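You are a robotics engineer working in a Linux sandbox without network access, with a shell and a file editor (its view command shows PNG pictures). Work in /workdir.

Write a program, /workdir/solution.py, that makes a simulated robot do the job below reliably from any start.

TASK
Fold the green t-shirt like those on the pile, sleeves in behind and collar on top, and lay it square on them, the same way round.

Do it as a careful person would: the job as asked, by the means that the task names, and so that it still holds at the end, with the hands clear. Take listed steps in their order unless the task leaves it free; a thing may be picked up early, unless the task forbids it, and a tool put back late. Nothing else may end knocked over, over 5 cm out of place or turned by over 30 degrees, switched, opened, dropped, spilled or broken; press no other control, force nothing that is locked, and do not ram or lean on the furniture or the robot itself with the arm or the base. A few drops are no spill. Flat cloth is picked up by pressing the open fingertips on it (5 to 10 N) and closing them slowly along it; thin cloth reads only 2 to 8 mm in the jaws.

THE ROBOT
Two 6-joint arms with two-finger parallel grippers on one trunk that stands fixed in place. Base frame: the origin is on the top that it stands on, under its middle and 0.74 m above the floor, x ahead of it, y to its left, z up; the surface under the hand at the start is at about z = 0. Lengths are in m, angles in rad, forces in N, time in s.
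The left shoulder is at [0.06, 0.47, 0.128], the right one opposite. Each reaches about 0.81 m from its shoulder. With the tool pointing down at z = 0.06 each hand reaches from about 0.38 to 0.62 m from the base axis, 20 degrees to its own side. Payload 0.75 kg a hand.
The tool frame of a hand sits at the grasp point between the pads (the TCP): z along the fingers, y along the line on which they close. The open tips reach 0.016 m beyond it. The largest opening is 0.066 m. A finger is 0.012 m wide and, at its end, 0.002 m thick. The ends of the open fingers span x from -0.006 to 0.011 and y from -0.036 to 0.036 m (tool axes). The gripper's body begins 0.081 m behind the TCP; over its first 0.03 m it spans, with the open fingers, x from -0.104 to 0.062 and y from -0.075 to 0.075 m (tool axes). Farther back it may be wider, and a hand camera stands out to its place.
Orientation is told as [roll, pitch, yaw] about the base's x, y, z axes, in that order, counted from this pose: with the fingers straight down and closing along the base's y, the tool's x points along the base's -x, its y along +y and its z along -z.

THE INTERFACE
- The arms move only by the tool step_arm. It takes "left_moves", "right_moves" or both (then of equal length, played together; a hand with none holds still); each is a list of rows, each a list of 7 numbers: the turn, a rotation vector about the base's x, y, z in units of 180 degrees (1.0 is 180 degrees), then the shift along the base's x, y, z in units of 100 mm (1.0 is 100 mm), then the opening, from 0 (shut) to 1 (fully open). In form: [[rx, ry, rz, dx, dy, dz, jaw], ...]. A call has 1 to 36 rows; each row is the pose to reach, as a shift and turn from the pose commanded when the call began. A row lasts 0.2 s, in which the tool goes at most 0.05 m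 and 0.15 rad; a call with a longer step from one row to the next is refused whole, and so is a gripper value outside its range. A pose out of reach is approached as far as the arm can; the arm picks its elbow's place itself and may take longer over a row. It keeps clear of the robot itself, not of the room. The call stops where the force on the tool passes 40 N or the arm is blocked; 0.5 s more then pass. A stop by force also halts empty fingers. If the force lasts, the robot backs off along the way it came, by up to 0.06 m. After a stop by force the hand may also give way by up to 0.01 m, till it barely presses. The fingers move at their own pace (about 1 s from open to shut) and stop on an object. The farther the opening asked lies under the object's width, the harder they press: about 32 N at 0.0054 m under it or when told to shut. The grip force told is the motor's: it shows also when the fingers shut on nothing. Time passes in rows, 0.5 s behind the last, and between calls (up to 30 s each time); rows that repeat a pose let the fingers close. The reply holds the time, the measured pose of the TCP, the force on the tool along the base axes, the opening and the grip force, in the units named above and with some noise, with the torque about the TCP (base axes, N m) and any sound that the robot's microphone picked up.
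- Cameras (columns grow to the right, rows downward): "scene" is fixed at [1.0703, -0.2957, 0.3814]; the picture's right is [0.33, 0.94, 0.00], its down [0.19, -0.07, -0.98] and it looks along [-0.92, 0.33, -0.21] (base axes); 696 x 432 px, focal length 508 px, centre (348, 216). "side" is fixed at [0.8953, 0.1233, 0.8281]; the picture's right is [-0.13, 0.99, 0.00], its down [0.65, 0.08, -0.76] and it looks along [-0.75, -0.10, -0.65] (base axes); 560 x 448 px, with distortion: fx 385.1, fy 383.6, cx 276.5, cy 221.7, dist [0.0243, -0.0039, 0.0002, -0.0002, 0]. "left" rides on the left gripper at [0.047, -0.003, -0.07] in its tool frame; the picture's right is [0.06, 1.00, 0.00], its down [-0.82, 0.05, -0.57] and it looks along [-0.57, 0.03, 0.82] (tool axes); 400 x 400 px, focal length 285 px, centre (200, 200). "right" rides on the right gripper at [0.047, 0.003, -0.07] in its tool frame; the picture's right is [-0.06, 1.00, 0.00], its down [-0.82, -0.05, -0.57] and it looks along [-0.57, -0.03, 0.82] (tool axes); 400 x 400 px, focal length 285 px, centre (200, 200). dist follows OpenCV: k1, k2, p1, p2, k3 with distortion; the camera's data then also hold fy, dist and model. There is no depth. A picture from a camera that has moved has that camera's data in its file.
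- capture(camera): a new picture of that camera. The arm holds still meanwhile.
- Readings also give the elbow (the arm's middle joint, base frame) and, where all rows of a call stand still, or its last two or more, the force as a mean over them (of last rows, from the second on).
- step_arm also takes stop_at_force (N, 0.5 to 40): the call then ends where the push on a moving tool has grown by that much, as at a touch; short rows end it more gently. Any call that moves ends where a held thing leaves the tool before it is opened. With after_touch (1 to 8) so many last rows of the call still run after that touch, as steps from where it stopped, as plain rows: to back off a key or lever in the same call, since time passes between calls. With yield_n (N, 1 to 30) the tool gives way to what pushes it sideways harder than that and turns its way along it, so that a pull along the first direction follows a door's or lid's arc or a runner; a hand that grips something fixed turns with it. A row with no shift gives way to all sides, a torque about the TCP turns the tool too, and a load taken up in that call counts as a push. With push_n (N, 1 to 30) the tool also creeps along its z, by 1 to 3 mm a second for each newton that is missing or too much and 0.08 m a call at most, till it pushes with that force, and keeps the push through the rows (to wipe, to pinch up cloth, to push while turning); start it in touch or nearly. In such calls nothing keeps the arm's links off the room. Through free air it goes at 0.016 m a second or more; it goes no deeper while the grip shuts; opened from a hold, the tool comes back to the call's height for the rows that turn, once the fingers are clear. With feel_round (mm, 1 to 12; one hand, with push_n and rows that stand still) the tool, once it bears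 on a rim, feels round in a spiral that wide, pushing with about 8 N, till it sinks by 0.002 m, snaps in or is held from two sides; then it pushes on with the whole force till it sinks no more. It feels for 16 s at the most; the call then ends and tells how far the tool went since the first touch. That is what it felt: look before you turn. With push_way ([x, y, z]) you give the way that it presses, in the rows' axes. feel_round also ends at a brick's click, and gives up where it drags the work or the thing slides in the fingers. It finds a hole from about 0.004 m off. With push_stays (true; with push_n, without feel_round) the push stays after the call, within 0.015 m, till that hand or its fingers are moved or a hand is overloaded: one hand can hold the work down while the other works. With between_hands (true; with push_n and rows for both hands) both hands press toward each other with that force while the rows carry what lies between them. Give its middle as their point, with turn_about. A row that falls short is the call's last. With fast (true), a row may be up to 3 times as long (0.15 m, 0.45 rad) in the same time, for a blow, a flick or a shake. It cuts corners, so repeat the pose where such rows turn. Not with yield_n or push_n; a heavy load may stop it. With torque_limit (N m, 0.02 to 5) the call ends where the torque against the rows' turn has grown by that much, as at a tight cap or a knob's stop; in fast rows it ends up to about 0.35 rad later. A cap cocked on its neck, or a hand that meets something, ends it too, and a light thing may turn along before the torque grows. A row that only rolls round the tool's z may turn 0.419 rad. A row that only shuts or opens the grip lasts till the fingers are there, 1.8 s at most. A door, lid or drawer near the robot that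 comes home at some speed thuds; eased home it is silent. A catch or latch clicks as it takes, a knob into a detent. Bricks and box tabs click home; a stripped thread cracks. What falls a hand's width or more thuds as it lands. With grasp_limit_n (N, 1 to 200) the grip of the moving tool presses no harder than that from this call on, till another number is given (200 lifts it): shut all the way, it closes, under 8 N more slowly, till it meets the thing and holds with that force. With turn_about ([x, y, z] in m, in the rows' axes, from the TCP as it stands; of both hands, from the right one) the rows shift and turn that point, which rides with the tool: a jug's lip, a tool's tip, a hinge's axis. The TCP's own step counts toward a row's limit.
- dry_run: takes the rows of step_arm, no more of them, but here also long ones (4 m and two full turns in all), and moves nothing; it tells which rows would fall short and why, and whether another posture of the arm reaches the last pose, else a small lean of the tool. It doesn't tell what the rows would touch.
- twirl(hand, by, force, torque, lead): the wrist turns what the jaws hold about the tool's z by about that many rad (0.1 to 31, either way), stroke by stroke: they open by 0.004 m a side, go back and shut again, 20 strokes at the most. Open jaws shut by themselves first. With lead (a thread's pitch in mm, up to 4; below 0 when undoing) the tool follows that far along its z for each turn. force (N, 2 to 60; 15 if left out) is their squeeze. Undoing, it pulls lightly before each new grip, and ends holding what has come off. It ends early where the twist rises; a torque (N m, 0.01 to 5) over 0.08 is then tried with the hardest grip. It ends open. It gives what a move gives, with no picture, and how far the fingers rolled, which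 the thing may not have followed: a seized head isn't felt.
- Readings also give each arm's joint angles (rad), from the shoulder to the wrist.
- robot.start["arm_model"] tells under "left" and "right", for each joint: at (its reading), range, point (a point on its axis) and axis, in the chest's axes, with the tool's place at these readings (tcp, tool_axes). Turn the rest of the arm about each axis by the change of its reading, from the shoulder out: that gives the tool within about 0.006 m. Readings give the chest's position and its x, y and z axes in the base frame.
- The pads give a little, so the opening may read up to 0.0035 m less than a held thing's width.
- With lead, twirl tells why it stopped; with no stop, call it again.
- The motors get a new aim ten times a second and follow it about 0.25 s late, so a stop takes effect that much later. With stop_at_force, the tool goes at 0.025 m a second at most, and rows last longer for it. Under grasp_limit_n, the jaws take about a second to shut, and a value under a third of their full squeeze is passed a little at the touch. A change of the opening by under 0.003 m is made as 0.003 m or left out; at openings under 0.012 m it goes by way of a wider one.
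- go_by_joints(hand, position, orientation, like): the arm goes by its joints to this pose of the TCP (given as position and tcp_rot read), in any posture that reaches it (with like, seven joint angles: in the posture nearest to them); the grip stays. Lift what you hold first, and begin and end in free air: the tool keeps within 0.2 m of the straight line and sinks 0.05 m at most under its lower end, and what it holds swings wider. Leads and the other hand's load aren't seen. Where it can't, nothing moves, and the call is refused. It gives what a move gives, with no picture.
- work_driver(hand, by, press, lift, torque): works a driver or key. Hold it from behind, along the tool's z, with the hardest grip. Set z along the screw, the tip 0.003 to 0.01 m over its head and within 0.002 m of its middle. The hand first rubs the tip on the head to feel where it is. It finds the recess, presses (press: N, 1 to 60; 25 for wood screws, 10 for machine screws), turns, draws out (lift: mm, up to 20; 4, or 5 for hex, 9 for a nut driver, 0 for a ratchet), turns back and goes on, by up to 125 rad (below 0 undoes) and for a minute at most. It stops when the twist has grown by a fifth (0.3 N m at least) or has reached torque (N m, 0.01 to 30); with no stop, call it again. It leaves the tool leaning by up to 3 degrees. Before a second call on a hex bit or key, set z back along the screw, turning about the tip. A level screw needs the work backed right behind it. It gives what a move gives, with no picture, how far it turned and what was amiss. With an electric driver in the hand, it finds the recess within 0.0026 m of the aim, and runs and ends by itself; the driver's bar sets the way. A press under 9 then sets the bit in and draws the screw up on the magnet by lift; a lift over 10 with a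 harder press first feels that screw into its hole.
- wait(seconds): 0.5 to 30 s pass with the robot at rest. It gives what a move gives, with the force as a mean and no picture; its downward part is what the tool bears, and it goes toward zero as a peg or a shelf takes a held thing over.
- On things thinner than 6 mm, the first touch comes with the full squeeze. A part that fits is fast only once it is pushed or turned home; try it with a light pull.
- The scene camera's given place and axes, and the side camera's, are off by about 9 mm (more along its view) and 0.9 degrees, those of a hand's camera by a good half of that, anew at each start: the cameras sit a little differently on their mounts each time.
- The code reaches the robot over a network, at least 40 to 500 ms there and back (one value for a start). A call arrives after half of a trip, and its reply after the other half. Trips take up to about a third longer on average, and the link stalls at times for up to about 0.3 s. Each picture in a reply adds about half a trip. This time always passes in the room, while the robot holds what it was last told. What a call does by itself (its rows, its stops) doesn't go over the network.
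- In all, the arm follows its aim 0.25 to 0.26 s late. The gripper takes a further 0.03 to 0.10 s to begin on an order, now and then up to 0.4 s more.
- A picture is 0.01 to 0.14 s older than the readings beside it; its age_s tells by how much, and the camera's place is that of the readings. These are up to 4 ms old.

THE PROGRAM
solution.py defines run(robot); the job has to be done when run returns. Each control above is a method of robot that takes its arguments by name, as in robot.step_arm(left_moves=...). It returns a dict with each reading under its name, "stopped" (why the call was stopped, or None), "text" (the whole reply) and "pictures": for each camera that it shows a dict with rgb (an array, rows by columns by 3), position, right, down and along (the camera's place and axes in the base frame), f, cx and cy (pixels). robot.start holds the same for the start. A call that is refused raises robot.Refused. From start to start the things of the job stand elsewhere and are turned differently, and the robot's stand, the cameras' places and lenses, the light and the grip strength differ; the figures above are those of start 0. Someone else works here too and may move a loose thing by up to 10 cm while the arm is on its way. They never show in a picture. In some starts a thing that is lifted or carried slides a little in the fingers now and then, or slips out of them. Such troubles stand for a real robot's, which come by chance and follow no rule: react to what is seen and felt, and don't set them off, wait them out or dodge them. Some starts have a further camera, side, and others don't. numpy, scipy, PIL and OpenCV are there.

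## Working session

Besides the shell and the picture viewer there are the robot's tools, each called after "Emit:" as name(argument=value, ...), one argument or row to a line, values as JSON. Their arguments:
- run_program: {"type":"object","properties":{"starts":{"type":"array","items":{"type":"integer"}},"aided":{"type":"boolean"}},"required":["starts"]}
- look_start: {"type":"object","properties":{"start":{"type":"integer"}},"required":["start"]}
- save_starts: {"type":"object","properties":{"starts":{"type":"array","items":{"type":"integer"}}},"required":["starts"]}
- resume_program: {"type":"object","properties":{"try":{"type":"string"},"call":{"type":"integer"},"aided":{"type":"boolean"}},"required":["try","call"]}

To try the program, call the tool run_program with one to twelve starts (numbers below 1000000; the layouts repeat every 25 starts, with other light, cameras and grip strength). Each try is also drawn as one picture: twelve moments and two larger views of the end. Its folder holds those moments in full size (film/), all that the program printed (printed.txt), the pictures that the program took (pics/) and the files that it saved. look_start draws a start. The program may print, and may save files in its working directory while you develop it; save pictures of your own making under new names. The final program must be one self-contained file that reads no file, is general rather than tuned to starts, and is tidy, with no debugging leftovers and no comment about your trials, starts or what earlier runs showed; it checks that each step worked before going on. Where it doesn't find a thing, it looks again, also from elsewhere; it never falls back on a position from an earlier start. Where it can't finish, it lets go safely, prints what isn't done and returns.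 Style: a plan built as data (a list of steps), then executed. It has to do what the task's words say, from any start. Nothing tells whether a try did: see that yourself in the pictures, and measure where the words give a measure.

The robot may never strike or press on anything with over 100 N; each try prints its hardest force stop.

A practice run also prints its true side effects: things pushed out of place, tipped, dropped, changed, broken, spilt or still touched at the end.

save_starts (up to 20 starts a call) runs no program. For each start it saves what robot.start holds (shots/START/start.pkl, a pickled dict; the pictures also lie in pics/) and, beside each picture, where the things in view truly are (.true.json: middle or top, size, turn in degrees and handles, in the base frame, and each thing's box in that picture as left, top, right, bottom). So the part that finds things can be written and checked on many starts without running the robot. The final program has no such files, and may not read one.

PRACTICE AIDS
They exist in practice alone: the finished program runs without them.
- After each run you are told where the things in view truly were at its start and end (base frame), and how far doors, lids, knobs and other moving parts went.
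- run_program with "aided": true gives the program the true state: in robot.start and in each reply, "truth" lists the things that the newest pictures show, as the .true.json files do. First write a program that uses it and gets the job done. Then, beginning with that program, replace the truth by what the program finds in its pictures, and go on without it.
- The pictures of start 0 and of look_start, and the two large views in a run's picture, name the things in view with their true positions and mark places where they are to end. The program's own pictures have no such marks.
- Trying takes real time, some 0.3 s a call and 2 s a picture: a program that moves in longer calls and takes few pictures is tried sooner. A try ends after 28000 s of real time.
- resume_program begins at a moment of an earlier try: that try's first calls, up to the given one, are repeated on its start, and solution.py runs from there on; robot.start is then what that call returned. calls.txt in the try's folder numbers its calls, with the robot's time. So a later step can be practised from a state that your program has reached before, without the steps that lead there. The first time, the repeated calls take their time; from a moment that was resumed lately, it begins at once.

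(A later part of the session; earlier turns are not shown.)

```bash
cd /workdir; grep -v "off(mm)" runs/024_start3/log.txt | cut -c1-260 | head -230
```

```text
>> clear_lane
  #1 [1s t=224.5] rows=2 {'fast': True} | l [0.3399, 0.1515, 0.4794] F[2.4, -1.5, 2.9] gap 0.0655 | r [0.3476, -0.1732, 0.476] F[3.6, 4.2, 6.4] gap 0.0657
SHIRT #3 t=224.5 area 0.138 bee 0.0000 misfit 0.041 L 0.419 up 0.01 hem [0.123 0.015] edges [0.239 0.209 0.154 0.16  0.15  0.164] open True face -1
   TRUTH [[0.104, -0.13, 0.007], [0.143, 0.155, 0.022], [0.425, 0.236, 0.006], [0.447, -0.19, 0.003]] [0.528, 0.003, 0.002] 0.92 0.039
>> lay_by_hem True
  #4 [7s t=230.7] rows=20 {'fast': True} | l [0.1263, 0.1519, 0.0564] F[0.7, -0.1, 1.2] gap 0.0414 | r [0.1373, -0.1334, 0.0578] F[-0.1, 0.5, 1.3] gap 0.0388
  #5 [9s t=232.2] rows=3 {} | l [0.1268, 0.1518, 0.0224] F[0.4, -0.5, 2.2] gap 0.0414 | r [0.1371, -0.1323, 0.0239] F[0.9, 1.2, 2.2] gap 0.0388
  #6 [21s t=234.6] rows=5 {'push_n': 7} | l [0.1279, 0.1486, 0.0181] F[0.7, -0.6, 9.6] gap 0.0023 | r [0.1384, -0.1299, 0.0164] F[0.0, 1.3, 10.0] gap 0.0029
  #7 [38s t=238.5] rows=15 {'fast': True} | l [0.3252, 0.133, 0.4632] F[-1.6, 0.1, -3.1] gap 0.0021 | r [0.336, -0.1514, 0.4547] F[-0.1, 1.3, -1.7] gap 0.0029
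  #8 [66s t=244.1] rows=24 {'fast': True} | l [0.5726, 0.1257, 0.0219] F[2.1, -4.4, 6.8] gap 0.0021 | r [0.5723, -0.1498, 0.025] F[0.9, 2.4, 2.6] gap 0.0029
  #9 [72s t=245.6] rows=1 {} | l [0.5823, 0.1395, 0.0222] F[-2.7, 1.9, 3.6] gap 0.0401 | r [0.5772, -0.1572, 0.0241] F[-0.9, -0.4, 0.6] gap 0.0397
  #10 [76s t=246.8] rows=2 {} | l [0.5935, 0.1655, 0.0212] F[7.3, -3.9, 1.5] gap 0.0403 | r [0.5912, -0.1894, 0.0235] F[3.8, 2.1, -1.5] gap 0.0397
HEMLAY (0.59, array([-1., -0.])) True
  #11 [81s t=248.3] rows=3 {} | l [0.5935, 0.1656, 0.0985] F[0.3, -0.5, -2.6] gap 0.0401 | r [0.5912, -0.1869, 0.1011] F[-0.1, -0.3, -2.1] gap 0.0397
  #12 [86s t=251.3] rows=11 {'fast': True} | l [0.3393, 0.156, 0.4916] F[-3.0, 2.5, -7.0] gap 0.0638 | r [0.346, -0.1775, 0.4896] F[-2.0, -3.4, -7.2] gap 0.0635
SHIRT #14 t=251.3 area 0.108 bee 0.0019 misfit 0.115 L 0.367 up -3.04 hem [0.608 0.021] edges [0.203 0.161 0.161 0.125 0.15  0.134] open False face 1
   TRUTH [[0.579, -0.132, 0.013], [0.592, 0.135, 0.013], [0.314, 0.148, 0.012], [0.29, -0.226, 0.004]] [0.231, -0.021, 0.002] 0.73 0.055
>> lay_by_hem False
  #15 [91s t=256.4] rows=15 {'fast': True} | l [0.5773, 0.1427, 0.0532] F[0.8, -0.5, 1.2] gap 0.0401 | r [0.5938, -0.124, 0.0506] F[0.7, 0.9, 1.8] gap 0.0401
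  #16 [95s t=257.9] rows=3 {} | l [0.5801, 0.1418, 0.0241] F[0.5, -1.2, 4.3] gap 0.0401 | r [0.5944, -0.1235, 0.0161] F[1.5, 1.6, 2.0] gap 0.0401
  #17 [104s t=260.2] rows=5 {'push_n': 7} | l [0.5768, 0.134, 0.0236] F[-4.6, 1.5, 7.9] gap 0.0038 | r [0.5922, -0.1143, 0.0144] F[-7.4, -3.8, 9.1] gap 0.0032
  #18 [118s t=263.0] rows=9 {'fast': True} | l [0.3365, 0.1356, 0.4612] F[-0.7, -1.1, -3.1] gap 0.0036 | r [0.3443, -0.1545, 0.4597] F[-0.1, 0.5, -3.3] gap 0.003
  #19 [154s t=271.2] rows=36 {'fast': True} | l [0.2903, 0.1351, 0.3167] F[-2.3, 0.2, -2.3] gap 0.0036 | r [0.2991, -0.1535, 0.3224] F[0.2, 2.2, 1.0] gap 0.003
  #20 [169s t=274.7] rows=13 {'fast': True} | l [0.5759, 0.1323, 0.0234] F[0.9, -1.6, 3.0] gap 0.0036 | r [0.5782, -0.1525, 0.0216] F[2.0, 2.7, 2.0] gap 0.003
  #21 [177s t=276.3] rows=1 {} | l [0.5834, 0.143, 0.0225] F[1.5, 0.3, 6.3] gap 0.0393 | r [0.582, -0.1592, 0.0209] F[-4.6, -2.2, 0.8] gap 0.0401
  #22 [182s t=277.6] rows=2 {} | l [0.5907, 0.1652, 0.0226] F[0.3, -0.9, 2.1] gap 0.0397 | r [0.5958, -0.1914, 0.0202] F[6.6, 3.5, -0.9] gap 0.0401
HEMLAY (0.59, array([-1., -0.])) False
  #23 [189s t=279.2] rows=3 {} | l [0.5956, 0.169, 0.1031] F[6.8, -5.1, 0.5] gap 0.0395 | r [0.5962, -0.1898, 0.1017] F[0.5, 0.5, -2.0] gap 0.0401
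  #24 [192s t=282.3] rows=11 {'fast': True} | l [0.34, 0.1589, 0.4895] F[-1.0, 1.9, -2.4] gap 0.0659 | r [0.349, -0.1778, 0.4871] F[-3.1, -2.6, -6.9] gap 0.0659
SHIRT #26 t=282.3 area 0.132 bee 0.0036 misfit 0.071 L 0.417 up -3.04 hem [0.614 0.028] edges [0.197 0.193 0.163 0.15  0.164 0.131] open True face 1
   TRUTH [[0.589, -0.133, 0.018], [0.603, 0.152, 0.006], [0.277, 0.169, 0.008], [0.316, -0.174, 0.001]] [0.194, -0.013, 0.002] 0.88 0.034
>> fold_in_half
SHIRT #26 t=282.3 area 0.132 bee 0.0036 misfit 0.071 L 0.417 up -3.04 hem [0.614 0.028] edges [0.197 0.193 0.163 0.15  0.164 0.131] open True face 1
   TRUTH [[0.589, -0.133, 0.018], [0.603, 0.152, 0.006], [0.277, 0.169, 0.008], [0.316, -0.174, 0.001]] [0.194, -0.013, 0.002] 0.88 0.034
>> pinch_crease 0.0 0.04 [0. 1.] [0.315 0.04 ]
  #27 [197s t=289.1] rows=22 {'fast': True} | l [0.3992, 0.1448, 0.0615] F[0.6, -1.3, 1.1] gap 0.0403 | r [0.4325, -0.1583, 0.0637] F[-0.1, 0.6, 1.3] gap 0.0403
  #28 [200s t=290.6] rows=3 {} | l [0.3989, 0.1446, 0.0262] F[0.6, -0.6, 1.5] gap 0.0403 | r [0.4321, -0.1569, 0.0293] F[1.3, 1.0, 1.7] gap 0.0403
  #29 [229s t=297.3] rows=5 {'push_n': 7} | l [0.4013, 0.1431, 0.019] F[1.3, -0.7, 8.3] gap 0.0038 | r [0.4324, -0.1562, 0.0171] F[0.8, -0.2, 8.4] gap 0.0036
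CREASE gaps 0.0038 0.0036 width 0.302 spin -0.09 {'left': np.float64(0.0), 'right': np.float64(0.0)}
  #30 [243s t=300.4] rows=11 {} | l [0.1657, 0.1859, 0.284] F[-0.2, -1.2, -2.4] gap 0.0038 | r [0.1815, -0.1224, 0.2857] F[0.6, 0.8, -2.4] gap 0.0034
  #31 [262s t=304.7] rows=17 {} | l [0.4155, 0.1829, 0.0226] F[-5.8, 1.5, 1.7] gap 0.004 | r [0.421, -0.1285, 0.024] F[-6.8, -3.8, 1.5] gap 0.0036
  #32 [269s t=306.1] rows=1 {} | l [0.4117, 0.1828, 0.0264] F[-9.1, 6.3, 13.3] gap 0.0327 | r [0.4219, -0.1285, 0.0232] F[-5.9, -5.2, 0.3] gap 0.0346
  #33 [274s t=307.6] rows=2 {} | l [0.4535, 0.1853, 0.034] F[-6.0, 3.0, -1.1] gap 0.035 | r [0.458, -0.127, 0.0386] F[-5.9, -3.9, -0.6] gap 0.0346
>> fold_sides
  #34 [275s t=309.1] rows=3 {} | l [0.4551, 0.1861, 0.1045] F[1.4, -1.9, -2.8] gap 0.035 | r [0.4571, -0.1264, 0.1013] F[0.4, 0.8, -2.0] gap 0.0346
  #35 [277s t=314.0] rows=19 {'fast': True} | l [0.3409, 0.15, 0.4774] F[-0.8, 0.5, -3.8] gap 0.0646 | r [0.3508, -0.1705, 0.4756] F[-0.2, 0.5, -2.2] gap 0.0646
SHIRT #37 t=314.0 area 0.076 bee 0.0036 misfit 0.212 L 0.201 up 0.57 hem [0.259 0.004] edges [0.166 0.193 0.046 0.178 0.    0.   ] open False face 1
   TRUTH [[0.226, -0.12, 0.004], [0.222, 0.18, 0.01], [0.295, 0.248, 0.008], [0.297, -0.171, 0.003]] [0.207, 0.04, 0.003] 0.53 0.039
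>> half_layout [-1. -0.]
HALF L 0.220 [ 0.21   0.039 -3.025] edges [0.182 0.191 0.213 0.2  ] top [-0.005 -0.021] bee [-0.154  0.015]
>> pinch_crease 0.0 0.048 [0. 1.] [0.585 0.   ]
  #38 [282s t=319.6] rows=18 {'fast': True} | l [0.2374, -0.0461, 0.0518] F[0.2, -0.5, 1.7] gap 0.0477 | r [0.4158, -0.0502, 0.0606] F[-0.9, -0.7, 1.0] gap 0.0479
  #39 [285s t=321.0] rows=3 {} | l [0.2396, -0.0476, 0.0194] F[0.4, -0.8, 1.9] gap 0.0477 | r [0.4175, -0.0487, 0.0283] F[0.6, 0.6, 1.3] gap 0.0479
  #40 [302s t=324.5] rows=5 {'push_n': 7} | l [0.2421, -0.0496, 0.017] F[-0.2, 0.4, 9.9] gap 0.0061 | r [0.4169, -0.0488, 0.0182] F[1.3, 1.5, 7.5] gap 0.0046
CREASE gaps 0.0061 0.0046 width 0.173 spin -1.68 {'left': np.float64(0.35), 'right': np.float64(0.15)}
  #41 [340s t=331.6] rows=31 {} | l [0.5454, 0.0767, 0.3573] F[-5.5, 2.5, -3.3] gap 0.0049 | r [0.5516, -0.1061, 0.3535] F[-2.8, -1.6, -1.2] gap 0.004
  #43 [374s t=337.2] rows=21 {} | l [0.5094, 0.0808, 0.0263] F[5.1, -6.3, 5.1] gap 0.0051 | r [0.5109, -0.1055, 0.0203] F[5.8, 5.8, 3.6] gap 0.0036
  #45 [386s t=339.3] rows=1 {} | l [0.5087, 0.0837, 0.0249] F[3.7, -2.6, 2.0] gap 0.0346 | r [0.5085, -0.1077, 0.0173] F[3.4, 1.9, 1.6] gap 0.0346
  #46 [392s t=340.5] rows=2 {} | l [0.4716, 0.0873, 0.026] F[3.3, -3.8, -2.3] gap 0.0352 | r [0.4764, -0.1116, 0.027] F[4.9, 4.5, -0.3] gap 0.0346
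  #47 [396s t=342.0] rows=3 {} | l [0.4715, 0.0862, 0.1012] F[0.0, 0.4, -2.9] gap 0.0352 | r [0.4758, -0.1126, 0.101] F[0.5, 0.5, -2.5] gap 0.0346
  #48 [398s t=346.3] rows=17 {'fast': True} | l [0.3381, 0.1534, 0.4891] F[-2.5, 2.4, -6.1] gap 0.0657 | r [0.3479, -0.1738, 0.4834] F[-2.5, -3.3, -6.0] gap 0.0636
SHIRT #50 t=346.3 area 0.032 bee 0.0031 misfit 0.389 L 0.093 up 1.28 hem [ 0.572 -0.018] edges [0.078 0.121 0.    0.    0.    0.   ] open False face 1
   TRUTH [[0.575, 0.08, 0.002], [0.623, 0.053, 0.002], [0.583, -0.047, 0.006], [0.629, 0.024, 0.011]] [0.578, 0.089, 0.005] 0.28 0.048
>> fetch_pile
SHIRT #51 t=346.3 area 0.041 bee 0.0035 misfit 0.313 L 0.194 up -0.09 hem [ 0.504 -0.01 ] edges [0.112 0.101 0.    0.    0.    0.   ] open False face 1
   TRUTH [[0.575, 0.08, 0.002], [0.623, 0.053, 0.002], [0.583, -0.047, 0.006], [0.629, 0.024, 0.011]] [0.578, 0.089, 0.005] 0.28 0.048
>> see_pile [0.307 0.483 3.16 ] False
  #52 [402s t=350.2] rows=6 {'fast': True} | l [0.3238, 0.4762, 0.3872] F[2.0, -1.0, 2.4] gap 0.0657
SEEN [0.312 0.489 3.199] miss [0.005 0.006]
   SLABS [([0.307, 0.483, 0.031], 91.0), ([0.309, 0.48, 0.01], 89.0)]
>> shove left [-0.041 -0.999]
  #54 [405s t=354.5] rows=14 {'fast': True} | r [0.3199, -0.45, 0.2862] F[1.2, -0.5, 2.2] gap 0.0636
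  #55 [407s t=357.6] rows=11 {'fast': True} | l [0.3111, 0.6165, 0.0631] F[0.9, 0.7, 1.6] gap 0.0657
  #56 [407s t=359.0] rows=3 {} | l [0.3114, 0.6171, 0.0288] F[1.1, 1.0, 1.7] gap 0.0657
  #57 [414s t=365.6] rows=35 {} | l [0.3262, 0.2283, 0.0221] F[2.4, -3.2, -0.8] gap 0.0655
      TEXT ['stopped in row 29 (left hand): the force on the tool passed its limit at 40 N (the readings are from after the stop); the commanded pose is now the me']
      ENDED 29
  #58 [415s t=367.5] rows=5 {} | l [0.3279, 0.2654, 0.184] F[-0.4, -0.1, -1.8] gap 0.0657
PUSH left lean 0.35 [0.306 0.624] [0.326 0.1  ]
>> see_pile [0.32  0.    3.101] False
  #59 [417s t=369.8] rows=7 {'fast': True} | l [0.3329, 0.4299, 0.275] F[0.6, -0.8, -2.8] gap 0.0657
  #60 [419s t=373.4] rows=14 {'fast': True} | r [0.3375, 0.0001, 0.3777] F[-3.1, -4.9, -5.1] gap 0.0636
  #62 [422s t=377.7] rows=14 {'fast': True} | r [0.3206, -0.4496, 0.2862] F[1.7, 0.3, 2.1] gap 0.0636
  #63 [424s t=381.4] rows=14 {'fast': True} | l [0.3445, 0.101, 0.4389] F[-2.8, 3.0, -4.3] gap 0.0657
SEEN [0.323 0.127 3.205] miss [0.003 0.127]
   SLABS [([0.312, 0.121, 0.031], 92.0), ([0.31, 0.121, 0.01], 92.0)]
>> shove left [-0.15  -0.989]
  #65 [426s t=385.5] rows=13 {'fast': True} | l [0.3323, 0.2603, 0.0635] F[0.9, -0.3, 1.2] gap 0.0657
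  #66 [427s t=387.0] rows=3 {} | l [0.3315, 0.2603, 0.0296] F[0.8, -0.2, 1.5] gap 0.0657
  #67 [430s t=389.6] rows=10 {} | l [0.354, 0.1573, 0.022] F[3.2, -4.4, 1.3] gap 0.0657
      TEXT ['stopped in row 9 (left hand): the force on the tool passed its limit at 40 N (the readings are from after the stop); the commanded pose is now the mea']
      ENDED 9
  #68 [431s t=391.4] rows=5 {} | l [0.3585, 0.1919, 0.1804] F[0.3, 0.5, -2.0] gap 0.0657
PUSH left lean 0.34 [0.334 0.263] [0.354 0.096]
>> see_pile [0.32  0.    2.991] False
  #69 [432s t=393.7] rows=7 {'fast': True} | l [0.3331, 0.4283, 0.2831] F[3.9, -0.2, 0.9] gap 0.0657
  #70 [435s t=397.4] rows=14 {'fast': True} | r [0.3384, -0.0009, 0.3794] F[-2.5, -5.9, -4.9] gap 0.0636
  #72 [437s t=401.6] rows=14 {'fast': True} | r [0.3198, -0.4508, 0.2864] F[0.4, 0.2, 1.1] gap 0.0636
  #73 [439s t=405.2] rows=14 {'fast': True} | l [0.3268, 0.042, 0.4409] F[-2.0, 5.0, -6.4] gap 0.0657
SEEN [0.32  0.062 3.137] miss [-0.     0.062]
   SLABS [([0.308, 0.056, 0.031], 88.0), ([0.308, 0.058, 0.01], 89.0)]
>> shove left [-0.15  -0.989]
  #75 [442s t=409.3] rows=13 {'fast': True} | l [0.3392, 0.1949, 0.061] F[0.5, 0.1, 1.0] gap 0.0657
  #76 [443s t=410.8] rows=3 {} | l [0.3393, 0.1951, 0.0289] F[0.7, -0.6, 1.6] gap 0.0657
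  #77 [446s t=413.3] rows=8 {} | l [0.3555, 0.1029, 0.0223] F[-1.9, 4.0, 1.6] gap 0.0657
  #78 [447s t=415.2] rows=5 {} | l [0.3537, 0.1249, 0.1751] F[-0.6, -1.1, -2.6] gap 0.0657
PUSH left lean 0.35 [0.342 0.197] [0.357 0.096]
>> see_pile [0.32  0.    2.991] False
  #79 [449s t=417.4] rows=7 {'fast': True} | l [0.3325, 0.4273, 0.2826] F[2.4, 0.5, 1.1] gap 0.0657
  #80 [451s t=421.2] rows=14 {'fast': True} | r [0.3375, -0.0023, 0.378] F[-3.0, -6.2, -3.7] gap 0.0636
SEEN [0.315 0.009 3.058] miss [-0.005  0.009]
   SLABS [([0.301, 0.004, 0.031], 83.0), ([0.302, 0.009, 0.01], 83.0)]
>> stack
  #82 [454s t=425.5] rows=14 {'fast': True} | l [0.3382, 0.1554, 0.483] F[-3.0, 2.4, -6.5] gap 0.0657 | r [0.3484, -0.1696, 0.4729] F[-0.2, 0.1, -2.7] gap 0.0636
SHIRT #84 t=425.5 area 0.041 bee 0.0035 misfit 0.306 L 0.197 up -0.12 hem [ 0.502 -0.007] edges [0.112 0.101 0.    0.    0.    0.   ] open False face 1
   TRUTH [[0.575, 0.08, 0.002], [0.623, 0.053, 0.002], [0.583, -0.047, 0.006], [0.629, 0.024, 0.011]] [0.578, 0.089, 0.005] 0.28 0.048
>> parcel_layout [0. 1.]
PARCEL L 0.214 [0.583 0.097 1.588] box (array([ 0.596, -0.009,  1.588]), array([0.107, 0.098]), np.float64(0.011703986272154826)) edges [0.092 0.108 0.084 0.116] bee [-0.145  0.   ]
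>> pinch_crease 0.0 0.048 [-0.997  0.084] [0.315 0.009]
  #85 [459s t=432.0] rows=22 {'fast': True} | l [0.4944, 0.0812, 0.0542] F[0.0, -1.0, 1.0] gap 0.0471 | r [0.5078, -0.1219, 0.0571] F[0.9, 0.3, 2.1] gap 0.0469
  #86 [462s t=433.6] rows=3 {} | l [0.497, 0.0792, 0.0269] F[0.6, -0.2, 3.7] gap 0.0469 | r [0.5096, -0.1211, 0.0242] F[1.9, 0.9, 2.0] gap 0.0469
  #87 [477s t=436.0] rows=5 {'push_n': 7} | l [0.4997, 0.0791, 0.0259] F[-2.5, 3.3, 9.2] gap 0.003 | r [0.5126, -0.1199, 0.0169] F[2.6, 1.0, 7.7] gap 0.0047
CREASE gaps 0.003 0.0047 width 0.193 spin 1.42 {'left': np.float64(0.35), 'right': np.float64(0.15)}
  #88 [513s t=443.0] rows=30 {} | l [0.1998, -0.0048, 0.3977] F[0.7, 5.9, -5.2] gap 0.0029 | r [0.4033, -0.0369, 0.3933] F[-2.5, -2.2, -3.9] gap 0.0042
  #90 [552s t=449.9] rows=27 {} | l [0.1999, -0.0491, 0.0592] F[-0.4, 9.1, 1.8] gap 0.0029 | r [0.3932, -0.075, 0.0604] F[3.4, 6.8, 2.8] gap 0.0042
  #92 [564s t=451.8] rows=1 {} | l [0.197, -0.0503, 0.0573] F[-0.6, 5.4, 0.1] gap 0.035 | r [0.3986, -0.0814, 0.0599] F[2.4, 1.6, -0.1] gap 0.0352
  #93 [573s t=453.3] rows=3 {} | l [0.193, -0.0835, 0.0626] F[-0.5, 4.3, -1.0] gap 0.035 | r [0.3939, -0.1158, 0.0688] F[4.3, 4.5, -1.1] gap 0.0352
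  #94 [578s t=454.6] rows=1 {} | l [0.1935, -0.0865, 0.0912] F[0.6, -3.8, -1.9] gap 0.035 | r [0.3924, -0.1173, 0.1023] F[-0.1, 0.4, -2.7] gap 0.0352
  #95 [580s t=458.3] rows=14 {'fast': True} | l [0.3351, 0.1523, 0.4854] F[-3.2, 3.5, -6.2] gap 0.0655 | r [0.3456, -0.1734, 0.4807] F[-3.4, -2.6, -5.4] gap 0.0638
SHIRT #97 t=458.3 area 0.046 bee 0.0029 misfit 0.244 L 0.183 up -1.64 hem [0.34  0.105] edges [0.12  0.113 0.    0.    0.    0.   ] open False face 1
   TRUTH [[0.376, 0.058, 0.054], [0.349, 0.038, 0.043], [0.368, 0.038, 0.048], [0.281, 0.083, 0.05]] [0.208, 0.025, 0.043] 0.32 0.087
SHIRT #98 t=458.3 area 0.045 bee 0.0030 misfit 0.255 L 0.183 up -1.63 hem [0.34  0.106] edges [0.118 0.113 0.    0.    0.    0.   ] open False face 1
   TRUTH [[0.376, 0.058, 0.054], [0.349, 0.038, 0.043], [0.368, 0.038, 0.048], [0.281, 0.083, 0.05]] [0.208, 0.025, 0.043] 0.32 0.087
>> parcel_layout [-0.997  0.084]
PARCEL L 0.236 [0.213 0.002 3.032] box (array([0.334, 0.029, 3.032]), array([0.118, 0.103]), np.float64(0.011914084447627149)) edges [0.062 0.135 0.041 0.151] bee [-0.143  0.   ]
>> stack_errors [0.315 0.009 3.058]
STACKERR [ -8. -14.  -2.  29. -16. -11.  23.  32.] pile [0.315 0.009 3.058]
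   SLABS []
SHIRT #98 t=458.3 area 0.045 bee 0.0030 misfit 0.255 L 0.183 up -1.63 hem [0.34  0.106] edges [0.118 0.113 0.    0.    0.    0.   ] open False face 1
   TRUTH [[0.376, 0.058, 0.054], [0.349, 0.038, 0.043], [0.368, 0.038, 0.048], [0.281, 0.083, 0.05]] [0.208, 0.025, 0.043] 0.32 0.087
>> parcel_layout [-0.997  0.084]
PARCEL L 0.236 [0.213 0.002 3.032] box (array([0.334, 0.029, 3.032]), array([0.118, 0.103]), np.float64(0.011914084447627149)) edges [0.062 0.135 0.041 0.151] bee [-0.143  0.   ]
>> pinch_crease 0.042 0.048 [-0.997  0.084] [0.315 0.009]
  #99 [587s t=465.0] rows=19 {'fast': True} | l [0.2176, -0.0504, 0.095] F[1.0, -1.5, 1.2] gap 0.0488 | r [0.3888, -0.0891, 0.0994] F[0.1, 0.5, 1.7] gap 0.0498
  #100 [592s t=466.4] rows=3 {} | l [0.2175, -0.0486, 0.0622] F[0.6, -2.4, 1.3] gap 0.0488 | r [0.3885, -0.0893, 0.0686] F[-0.2, 0.3, 1.6] gap 0.0498
  #101 [639s t=470.5] rows=5 {'push_n': 7} | l [0.2219, -0.0477, 0.0582] F[-0.7, 3.4, 8.9] gap 0.0042 | r [0.3878, -0.0862, 0.0601] F[1.9, 2.4, 8.6] gap 0.0042
CREASE gaps 0.0042 0.0042 width 0.167 spin 0.06 {'left': np.float64(0.15), 'right': np.float64(0.15)}
  #102 [667s t=473.4] rows=10 {} | l [0.2017, -0.0063, 0.3896] F[1.3, -1.1, -2.5] gap 0.0038 | r [0.3814, -0.0342, 0.3825] F[0.1, 0.5, -2.0] gap 0.004
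  #104 [719s t=480.7] rows=29 {} | l [0.1978, -0.048, 0.0604] F[-1.6, 7.0, -0.5] gap 0.0036 | r [0.3689, -0.0792, 0.0615] F[4.7, 6.1, 2.2] gap 0.0038
  #106 [733s t=482.7] rows=1 {} | l [0.1951, -0.0494, 0.0604] F[-0.6, 5.5, 0.0] gap 0.0346 | r [0.3708, -0.0839, 0.0591] F[3.3, 1.9, -0.1] gap 0.0348
  #107 [742s t=484.2] rows=3 {} | l [0.1913, -0.0836, 0.0589] F[1.6, -10.5, 0.2] gap 0.0346 | r [0.3703, -0.1169, 0.0733] F[4.2, 5.1, -2.0] gap 0.0348
  #108 [748s t=485.5] rows=1 {} | l [0.1917, -0.0855, 0.0951] F[0.1, 0.0, -2.3] gap 0.0346 | r [0.3673, -0.1188, 0.1065] F[-0.1, 0.0, -2.8] gap 0.0348
  #109 [752s t=489.2] rows=14 {'fast': True} | l [0.3366, 0.1506, 0.4852] F[-2.5, 3.1, -5.2] gap 0.0655 | r [0.3491, -0.1769, 0.4829] F[-2.8, -2.3, -6.2] gap 0.0638
SHIRT #111 t=489.2 area 0.050 bee 0.0031 misfit 0.230 L 0.155 up 2.23 hem [ 0.321 -0.013] edges [0.138 0.183 0.026 0.06  0.    0.   ] open False face 1
   TRUTH [[0.351, 0.074, 0.049], [0.361, 0.049, 0.043], [0.318, 0.076, 0.048], [0.235, 0.082, 0.045]] [0.185, 0.012, 0.041] 0.35 0.082
SHIRT #112 t=489.2 area 0.049 bee 0.0032 misfit 0.223 L 0.158 up 2.26 hem [ 0.327 -0.011] edges [0.141 0.172 0.025 0.053 0.    0.   ] open False face 1
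   TRUTH [[0.351, 0.074, 0.049], [0.361, 0.049, 0.043], [0.318, 0.076, 0.048], [0.235, 0.082, 0.045]] [0.185, 0.012, 0.041] 0.35 0.082
>> parcel_layout [-0.997  0.084]
PARCEL L 0.231 [0.197 0.014 2.91 ] box (array([0.319, 0.029, 2.91 ]), array([0.115, 0.115]), np.float64(0.014292292324892736)) edges [0.081 0.154 0.048 0.163] bee [-0.141 -0.   ]
>> stack_errors [0.315 0.009 3.058]
STACKERR [  4.  -6. -13.  19.  -2. -12.  41.  33.] pile [0.315 0.009 3.058]
   SLABS []
>> return_pile
>> see_pile [0.315 0.009 3.058] True
  #113 [757s t=494.8] rows=14 {'fast': True} | r [0.3199, -0.4507, 0.2857] F[2.4, 0.8, 1.7] gap 0.0638
  #114 [758s t=496.2] rows=3 {'fast': True} | l [0.3173, -0.0112, 0.3792] F[-1.2, 1.4, -1.4] gap 0.0655
  #116 [759s t=498.0] rows=2 {'fast': True} | l [0.3028, 0.0317, 0.4318] F[-0.3, 0.6, -2.9] gap 0.0655
  #118 [761s t=500.2] rows=4 {'fast': True} | l [0.3632, 0.3378, 0.3877] F[1.9, -1.7, 2.9] gap 0.0655
  #120 [764s t=504.3] rows=13 {'fast': True} | r [0.3661, -0.3611, 0.3816] F[2.1, 0.8, 2.3] gap 0.0638
  #122 [766s t=506.4] rows=4 {'fast': True} | l [0.5637, 0.1926, 0.3794] F[-6.2, 4.1, -5.0] gap 0.0655
  #124 [768s t=508.5] rows=3 {'fast': True} | l [0.3855, 0.0897, 0.4394] F[2.9, -3.6, 4.7] gap 0.0655
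  #126 [771s t=512.7] rows=14 {'fast': True} | l [0.3285, 0.4325, 0.2846] F[2.6, -0.1, 1.9] gap 0.0655
  #127 [772s t=514.5] rows=4 {'fast': True} | r [0.5635, -0.2097, 0.3861] F[0.7, 0.7, 2.1] gap 0.0638
  #129 [774s t=516.8] rows=4 {'fast': True} | r [0.3778, -0.0789, 0.4258] F[0.0, 1.6, -1.3] gap 0.0638
  #131 [777s t=521.0] rows=14 {'fast': True} | r [0.3203, -0.4552, 0.2873] F[1.7, -0.7, 1.7] gap 0.0638
  #132 [780s t=525.0] rows=15 {'fast': True} | l [0.1997, 0.1851, 0.3813] F[-0.1, 0.8, -1.3] gap 0.0655
  #134 [782s t=527.0] rows=3 {'fast': True} | l [0.3027, 0.0451, 0.4401] F[-1.0, 4.4, -5.2] gap 0.0655
  #136 [785s t=531.4] rows=15 {'fast': True} | l [0.3295, 0.43, 0.2848] F[0.5, -0.2, 1.2] gap 0.0655
  #137 [787s t=535.3] rows=15 {'fast': True} | r [0.2149, -0.2024, 0.3803] F[-0.7, -1.7, -2.9] gap 0.0638
  #139 [792s t=539.8] rows=15 {'fast': True} | r [0.3162, -0.4521, 0.2814] F[-2.0, -0.4, -2.3] gap 0.0638
  #140 [794s t=543.6] rows=15 {'fast': True} | l [0.3072, 0.0419, 0.4363] F[-1.6, 3.4, -3.0] gap 0.0655
  #142 [797s t=546.4] rows=7 {'fast': True} | l [0.5173, 0.4988, 0.3809] F[-0.9, 0.5, 0.2] gap 0.0655
  #144 [800s t=550.3] rows=12 {'fast': True} | r [0.5063, -0.5146, 0.3784] F[-3.6, -0.1, -3.2] gap 0.0638
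!! see_pile Trouble('cannot see the pile')
!! return_pile Trouble('cannot see the pile')
setback in 'slide the pile back to its place': cannot see the pile
not done: slide the pile back to its place
not done: take the hands clear
END 550.3 801.2681257724762
   TRUTH [[0.351, 0.074, 0.049], [0.361, 0.049, 0.043], [0.318, 0.076, 0.048], [0.235, 0.082, 0.045]] [0.185, 0.012, 0.041] 0.35 0.082
   SLABS []
```

View /workdir/runs/024_start3/film.png

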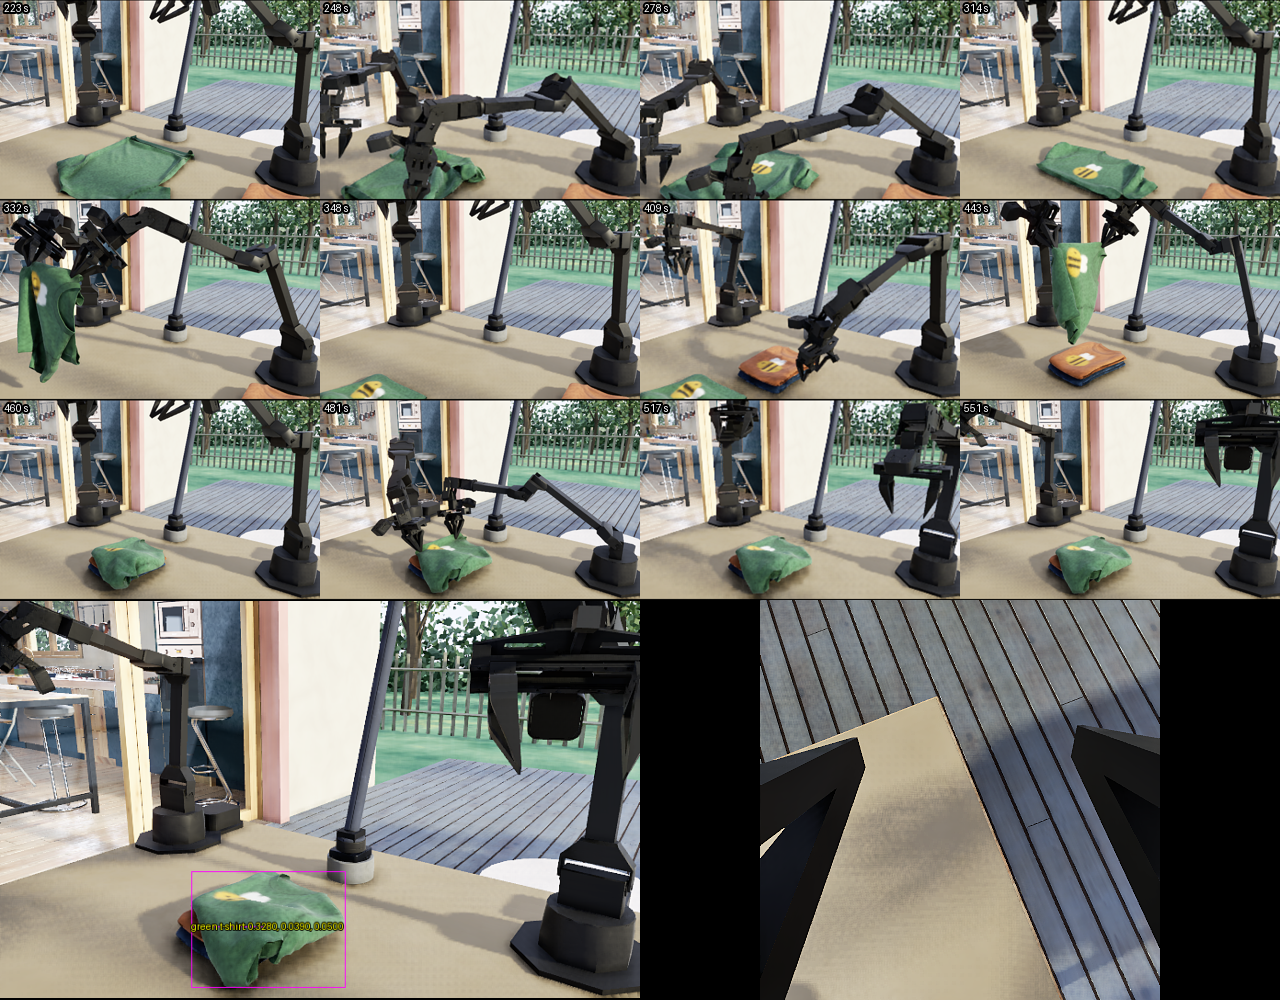

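```bash
cd /workdir && cat dev/rv.py && python dev/rv.py 330 024_start3
```

```text
exec(open('/workdir/dev/lib.py').read())
ims=[]; size=int(sys.argv[1])
for r in sys.argv[2:]:
    r=glob.glob(f'/workdir/runs/{int(r):03d}_*')[0]
    d=load(r); items=[]
    sc=[e['n'] for e in d['rec'] if e['call']=='capture' and e['args'].get('camera') in('scene','side')]
    fs=[f for f in sorted(glob.glob(f'{r}/pics/*.png'),key=lambda f:int(os.path.basename(f).split('_')[0])) if 'scene' in f or 'side' in f][-len(sc):] if sc else []
    for n,f in zip(sc,fs):
        im=cv2.imread(f); items.append((n,cv2.resize(im[0:432,80:620] if 'scene' in f else im[100:440,100:500],(400,400))))
    V=d['views']
    for a,b in zip(V,V[1:]):
        if b['n']-a['n']==1: items.append((b['n'],show(ortho([mkview(a),mkview(b)],Grid((0.04,-0.32),(0.68,0.32),0.0015),z=0.05 if b['tag']=='stack' else 0.008)[0])))
    for n,im in sorted(items,key=lambda x:x[0]): cv2.putText(im,str(n),(5,28),0,1.0,(0,0,255),2); ims.append(im)
mont(ims,'/workdir/tmp/a.jpg',size,1760//size)Traceback (most recent call last):
  File "/workdir/dev/rv.py", line 4, in <module>
    r=glob.glob(f'/workdir/runs/{int(r):03d}_*')[0]
                                 ~~~^^^
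ValueError: invalid literal for int() with base 10: '024_start3'
```

View /workdir/tmp/a.jpg

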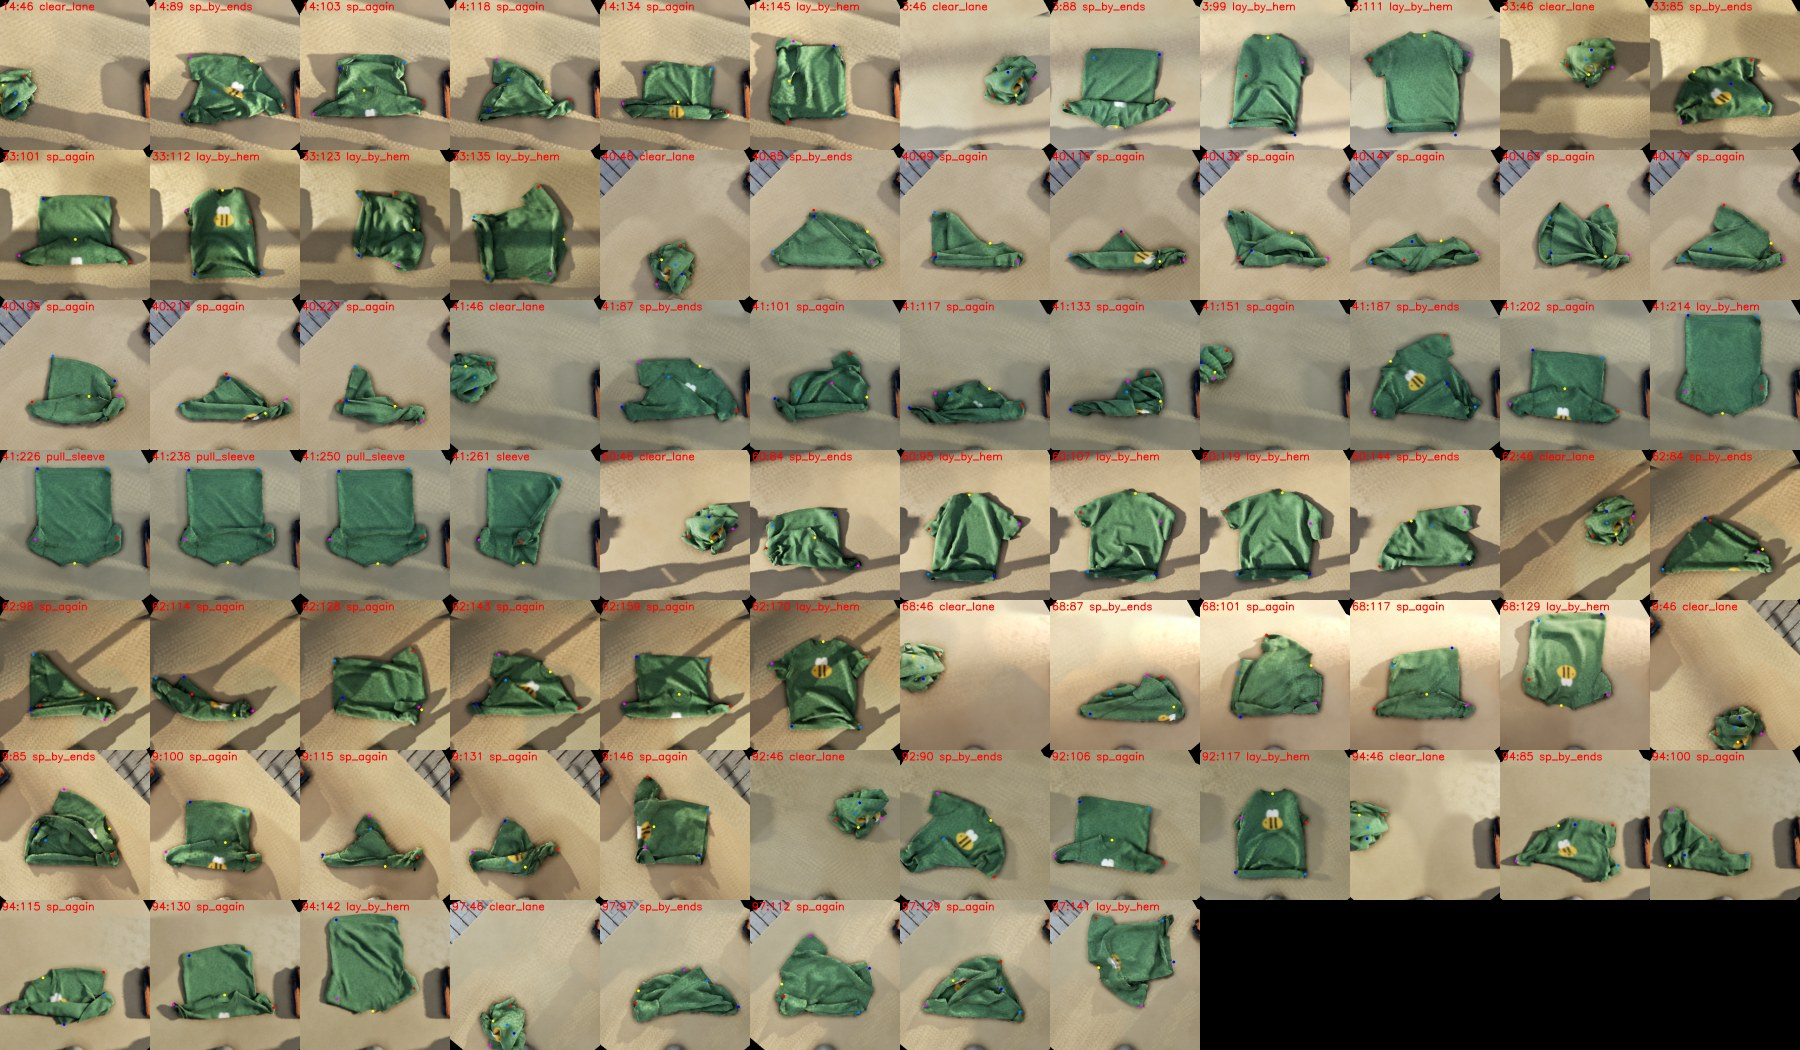

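```bash
cd /workdir && sed -i "s/Grid((0.04,-0.32),(0.68,0.32),0.0015)/Grid((0.08,-0.32),(0.72,0.32),0.0015)/" dev/rv.py && python dev/rv.py 350 24
```

```text
(no output)
```

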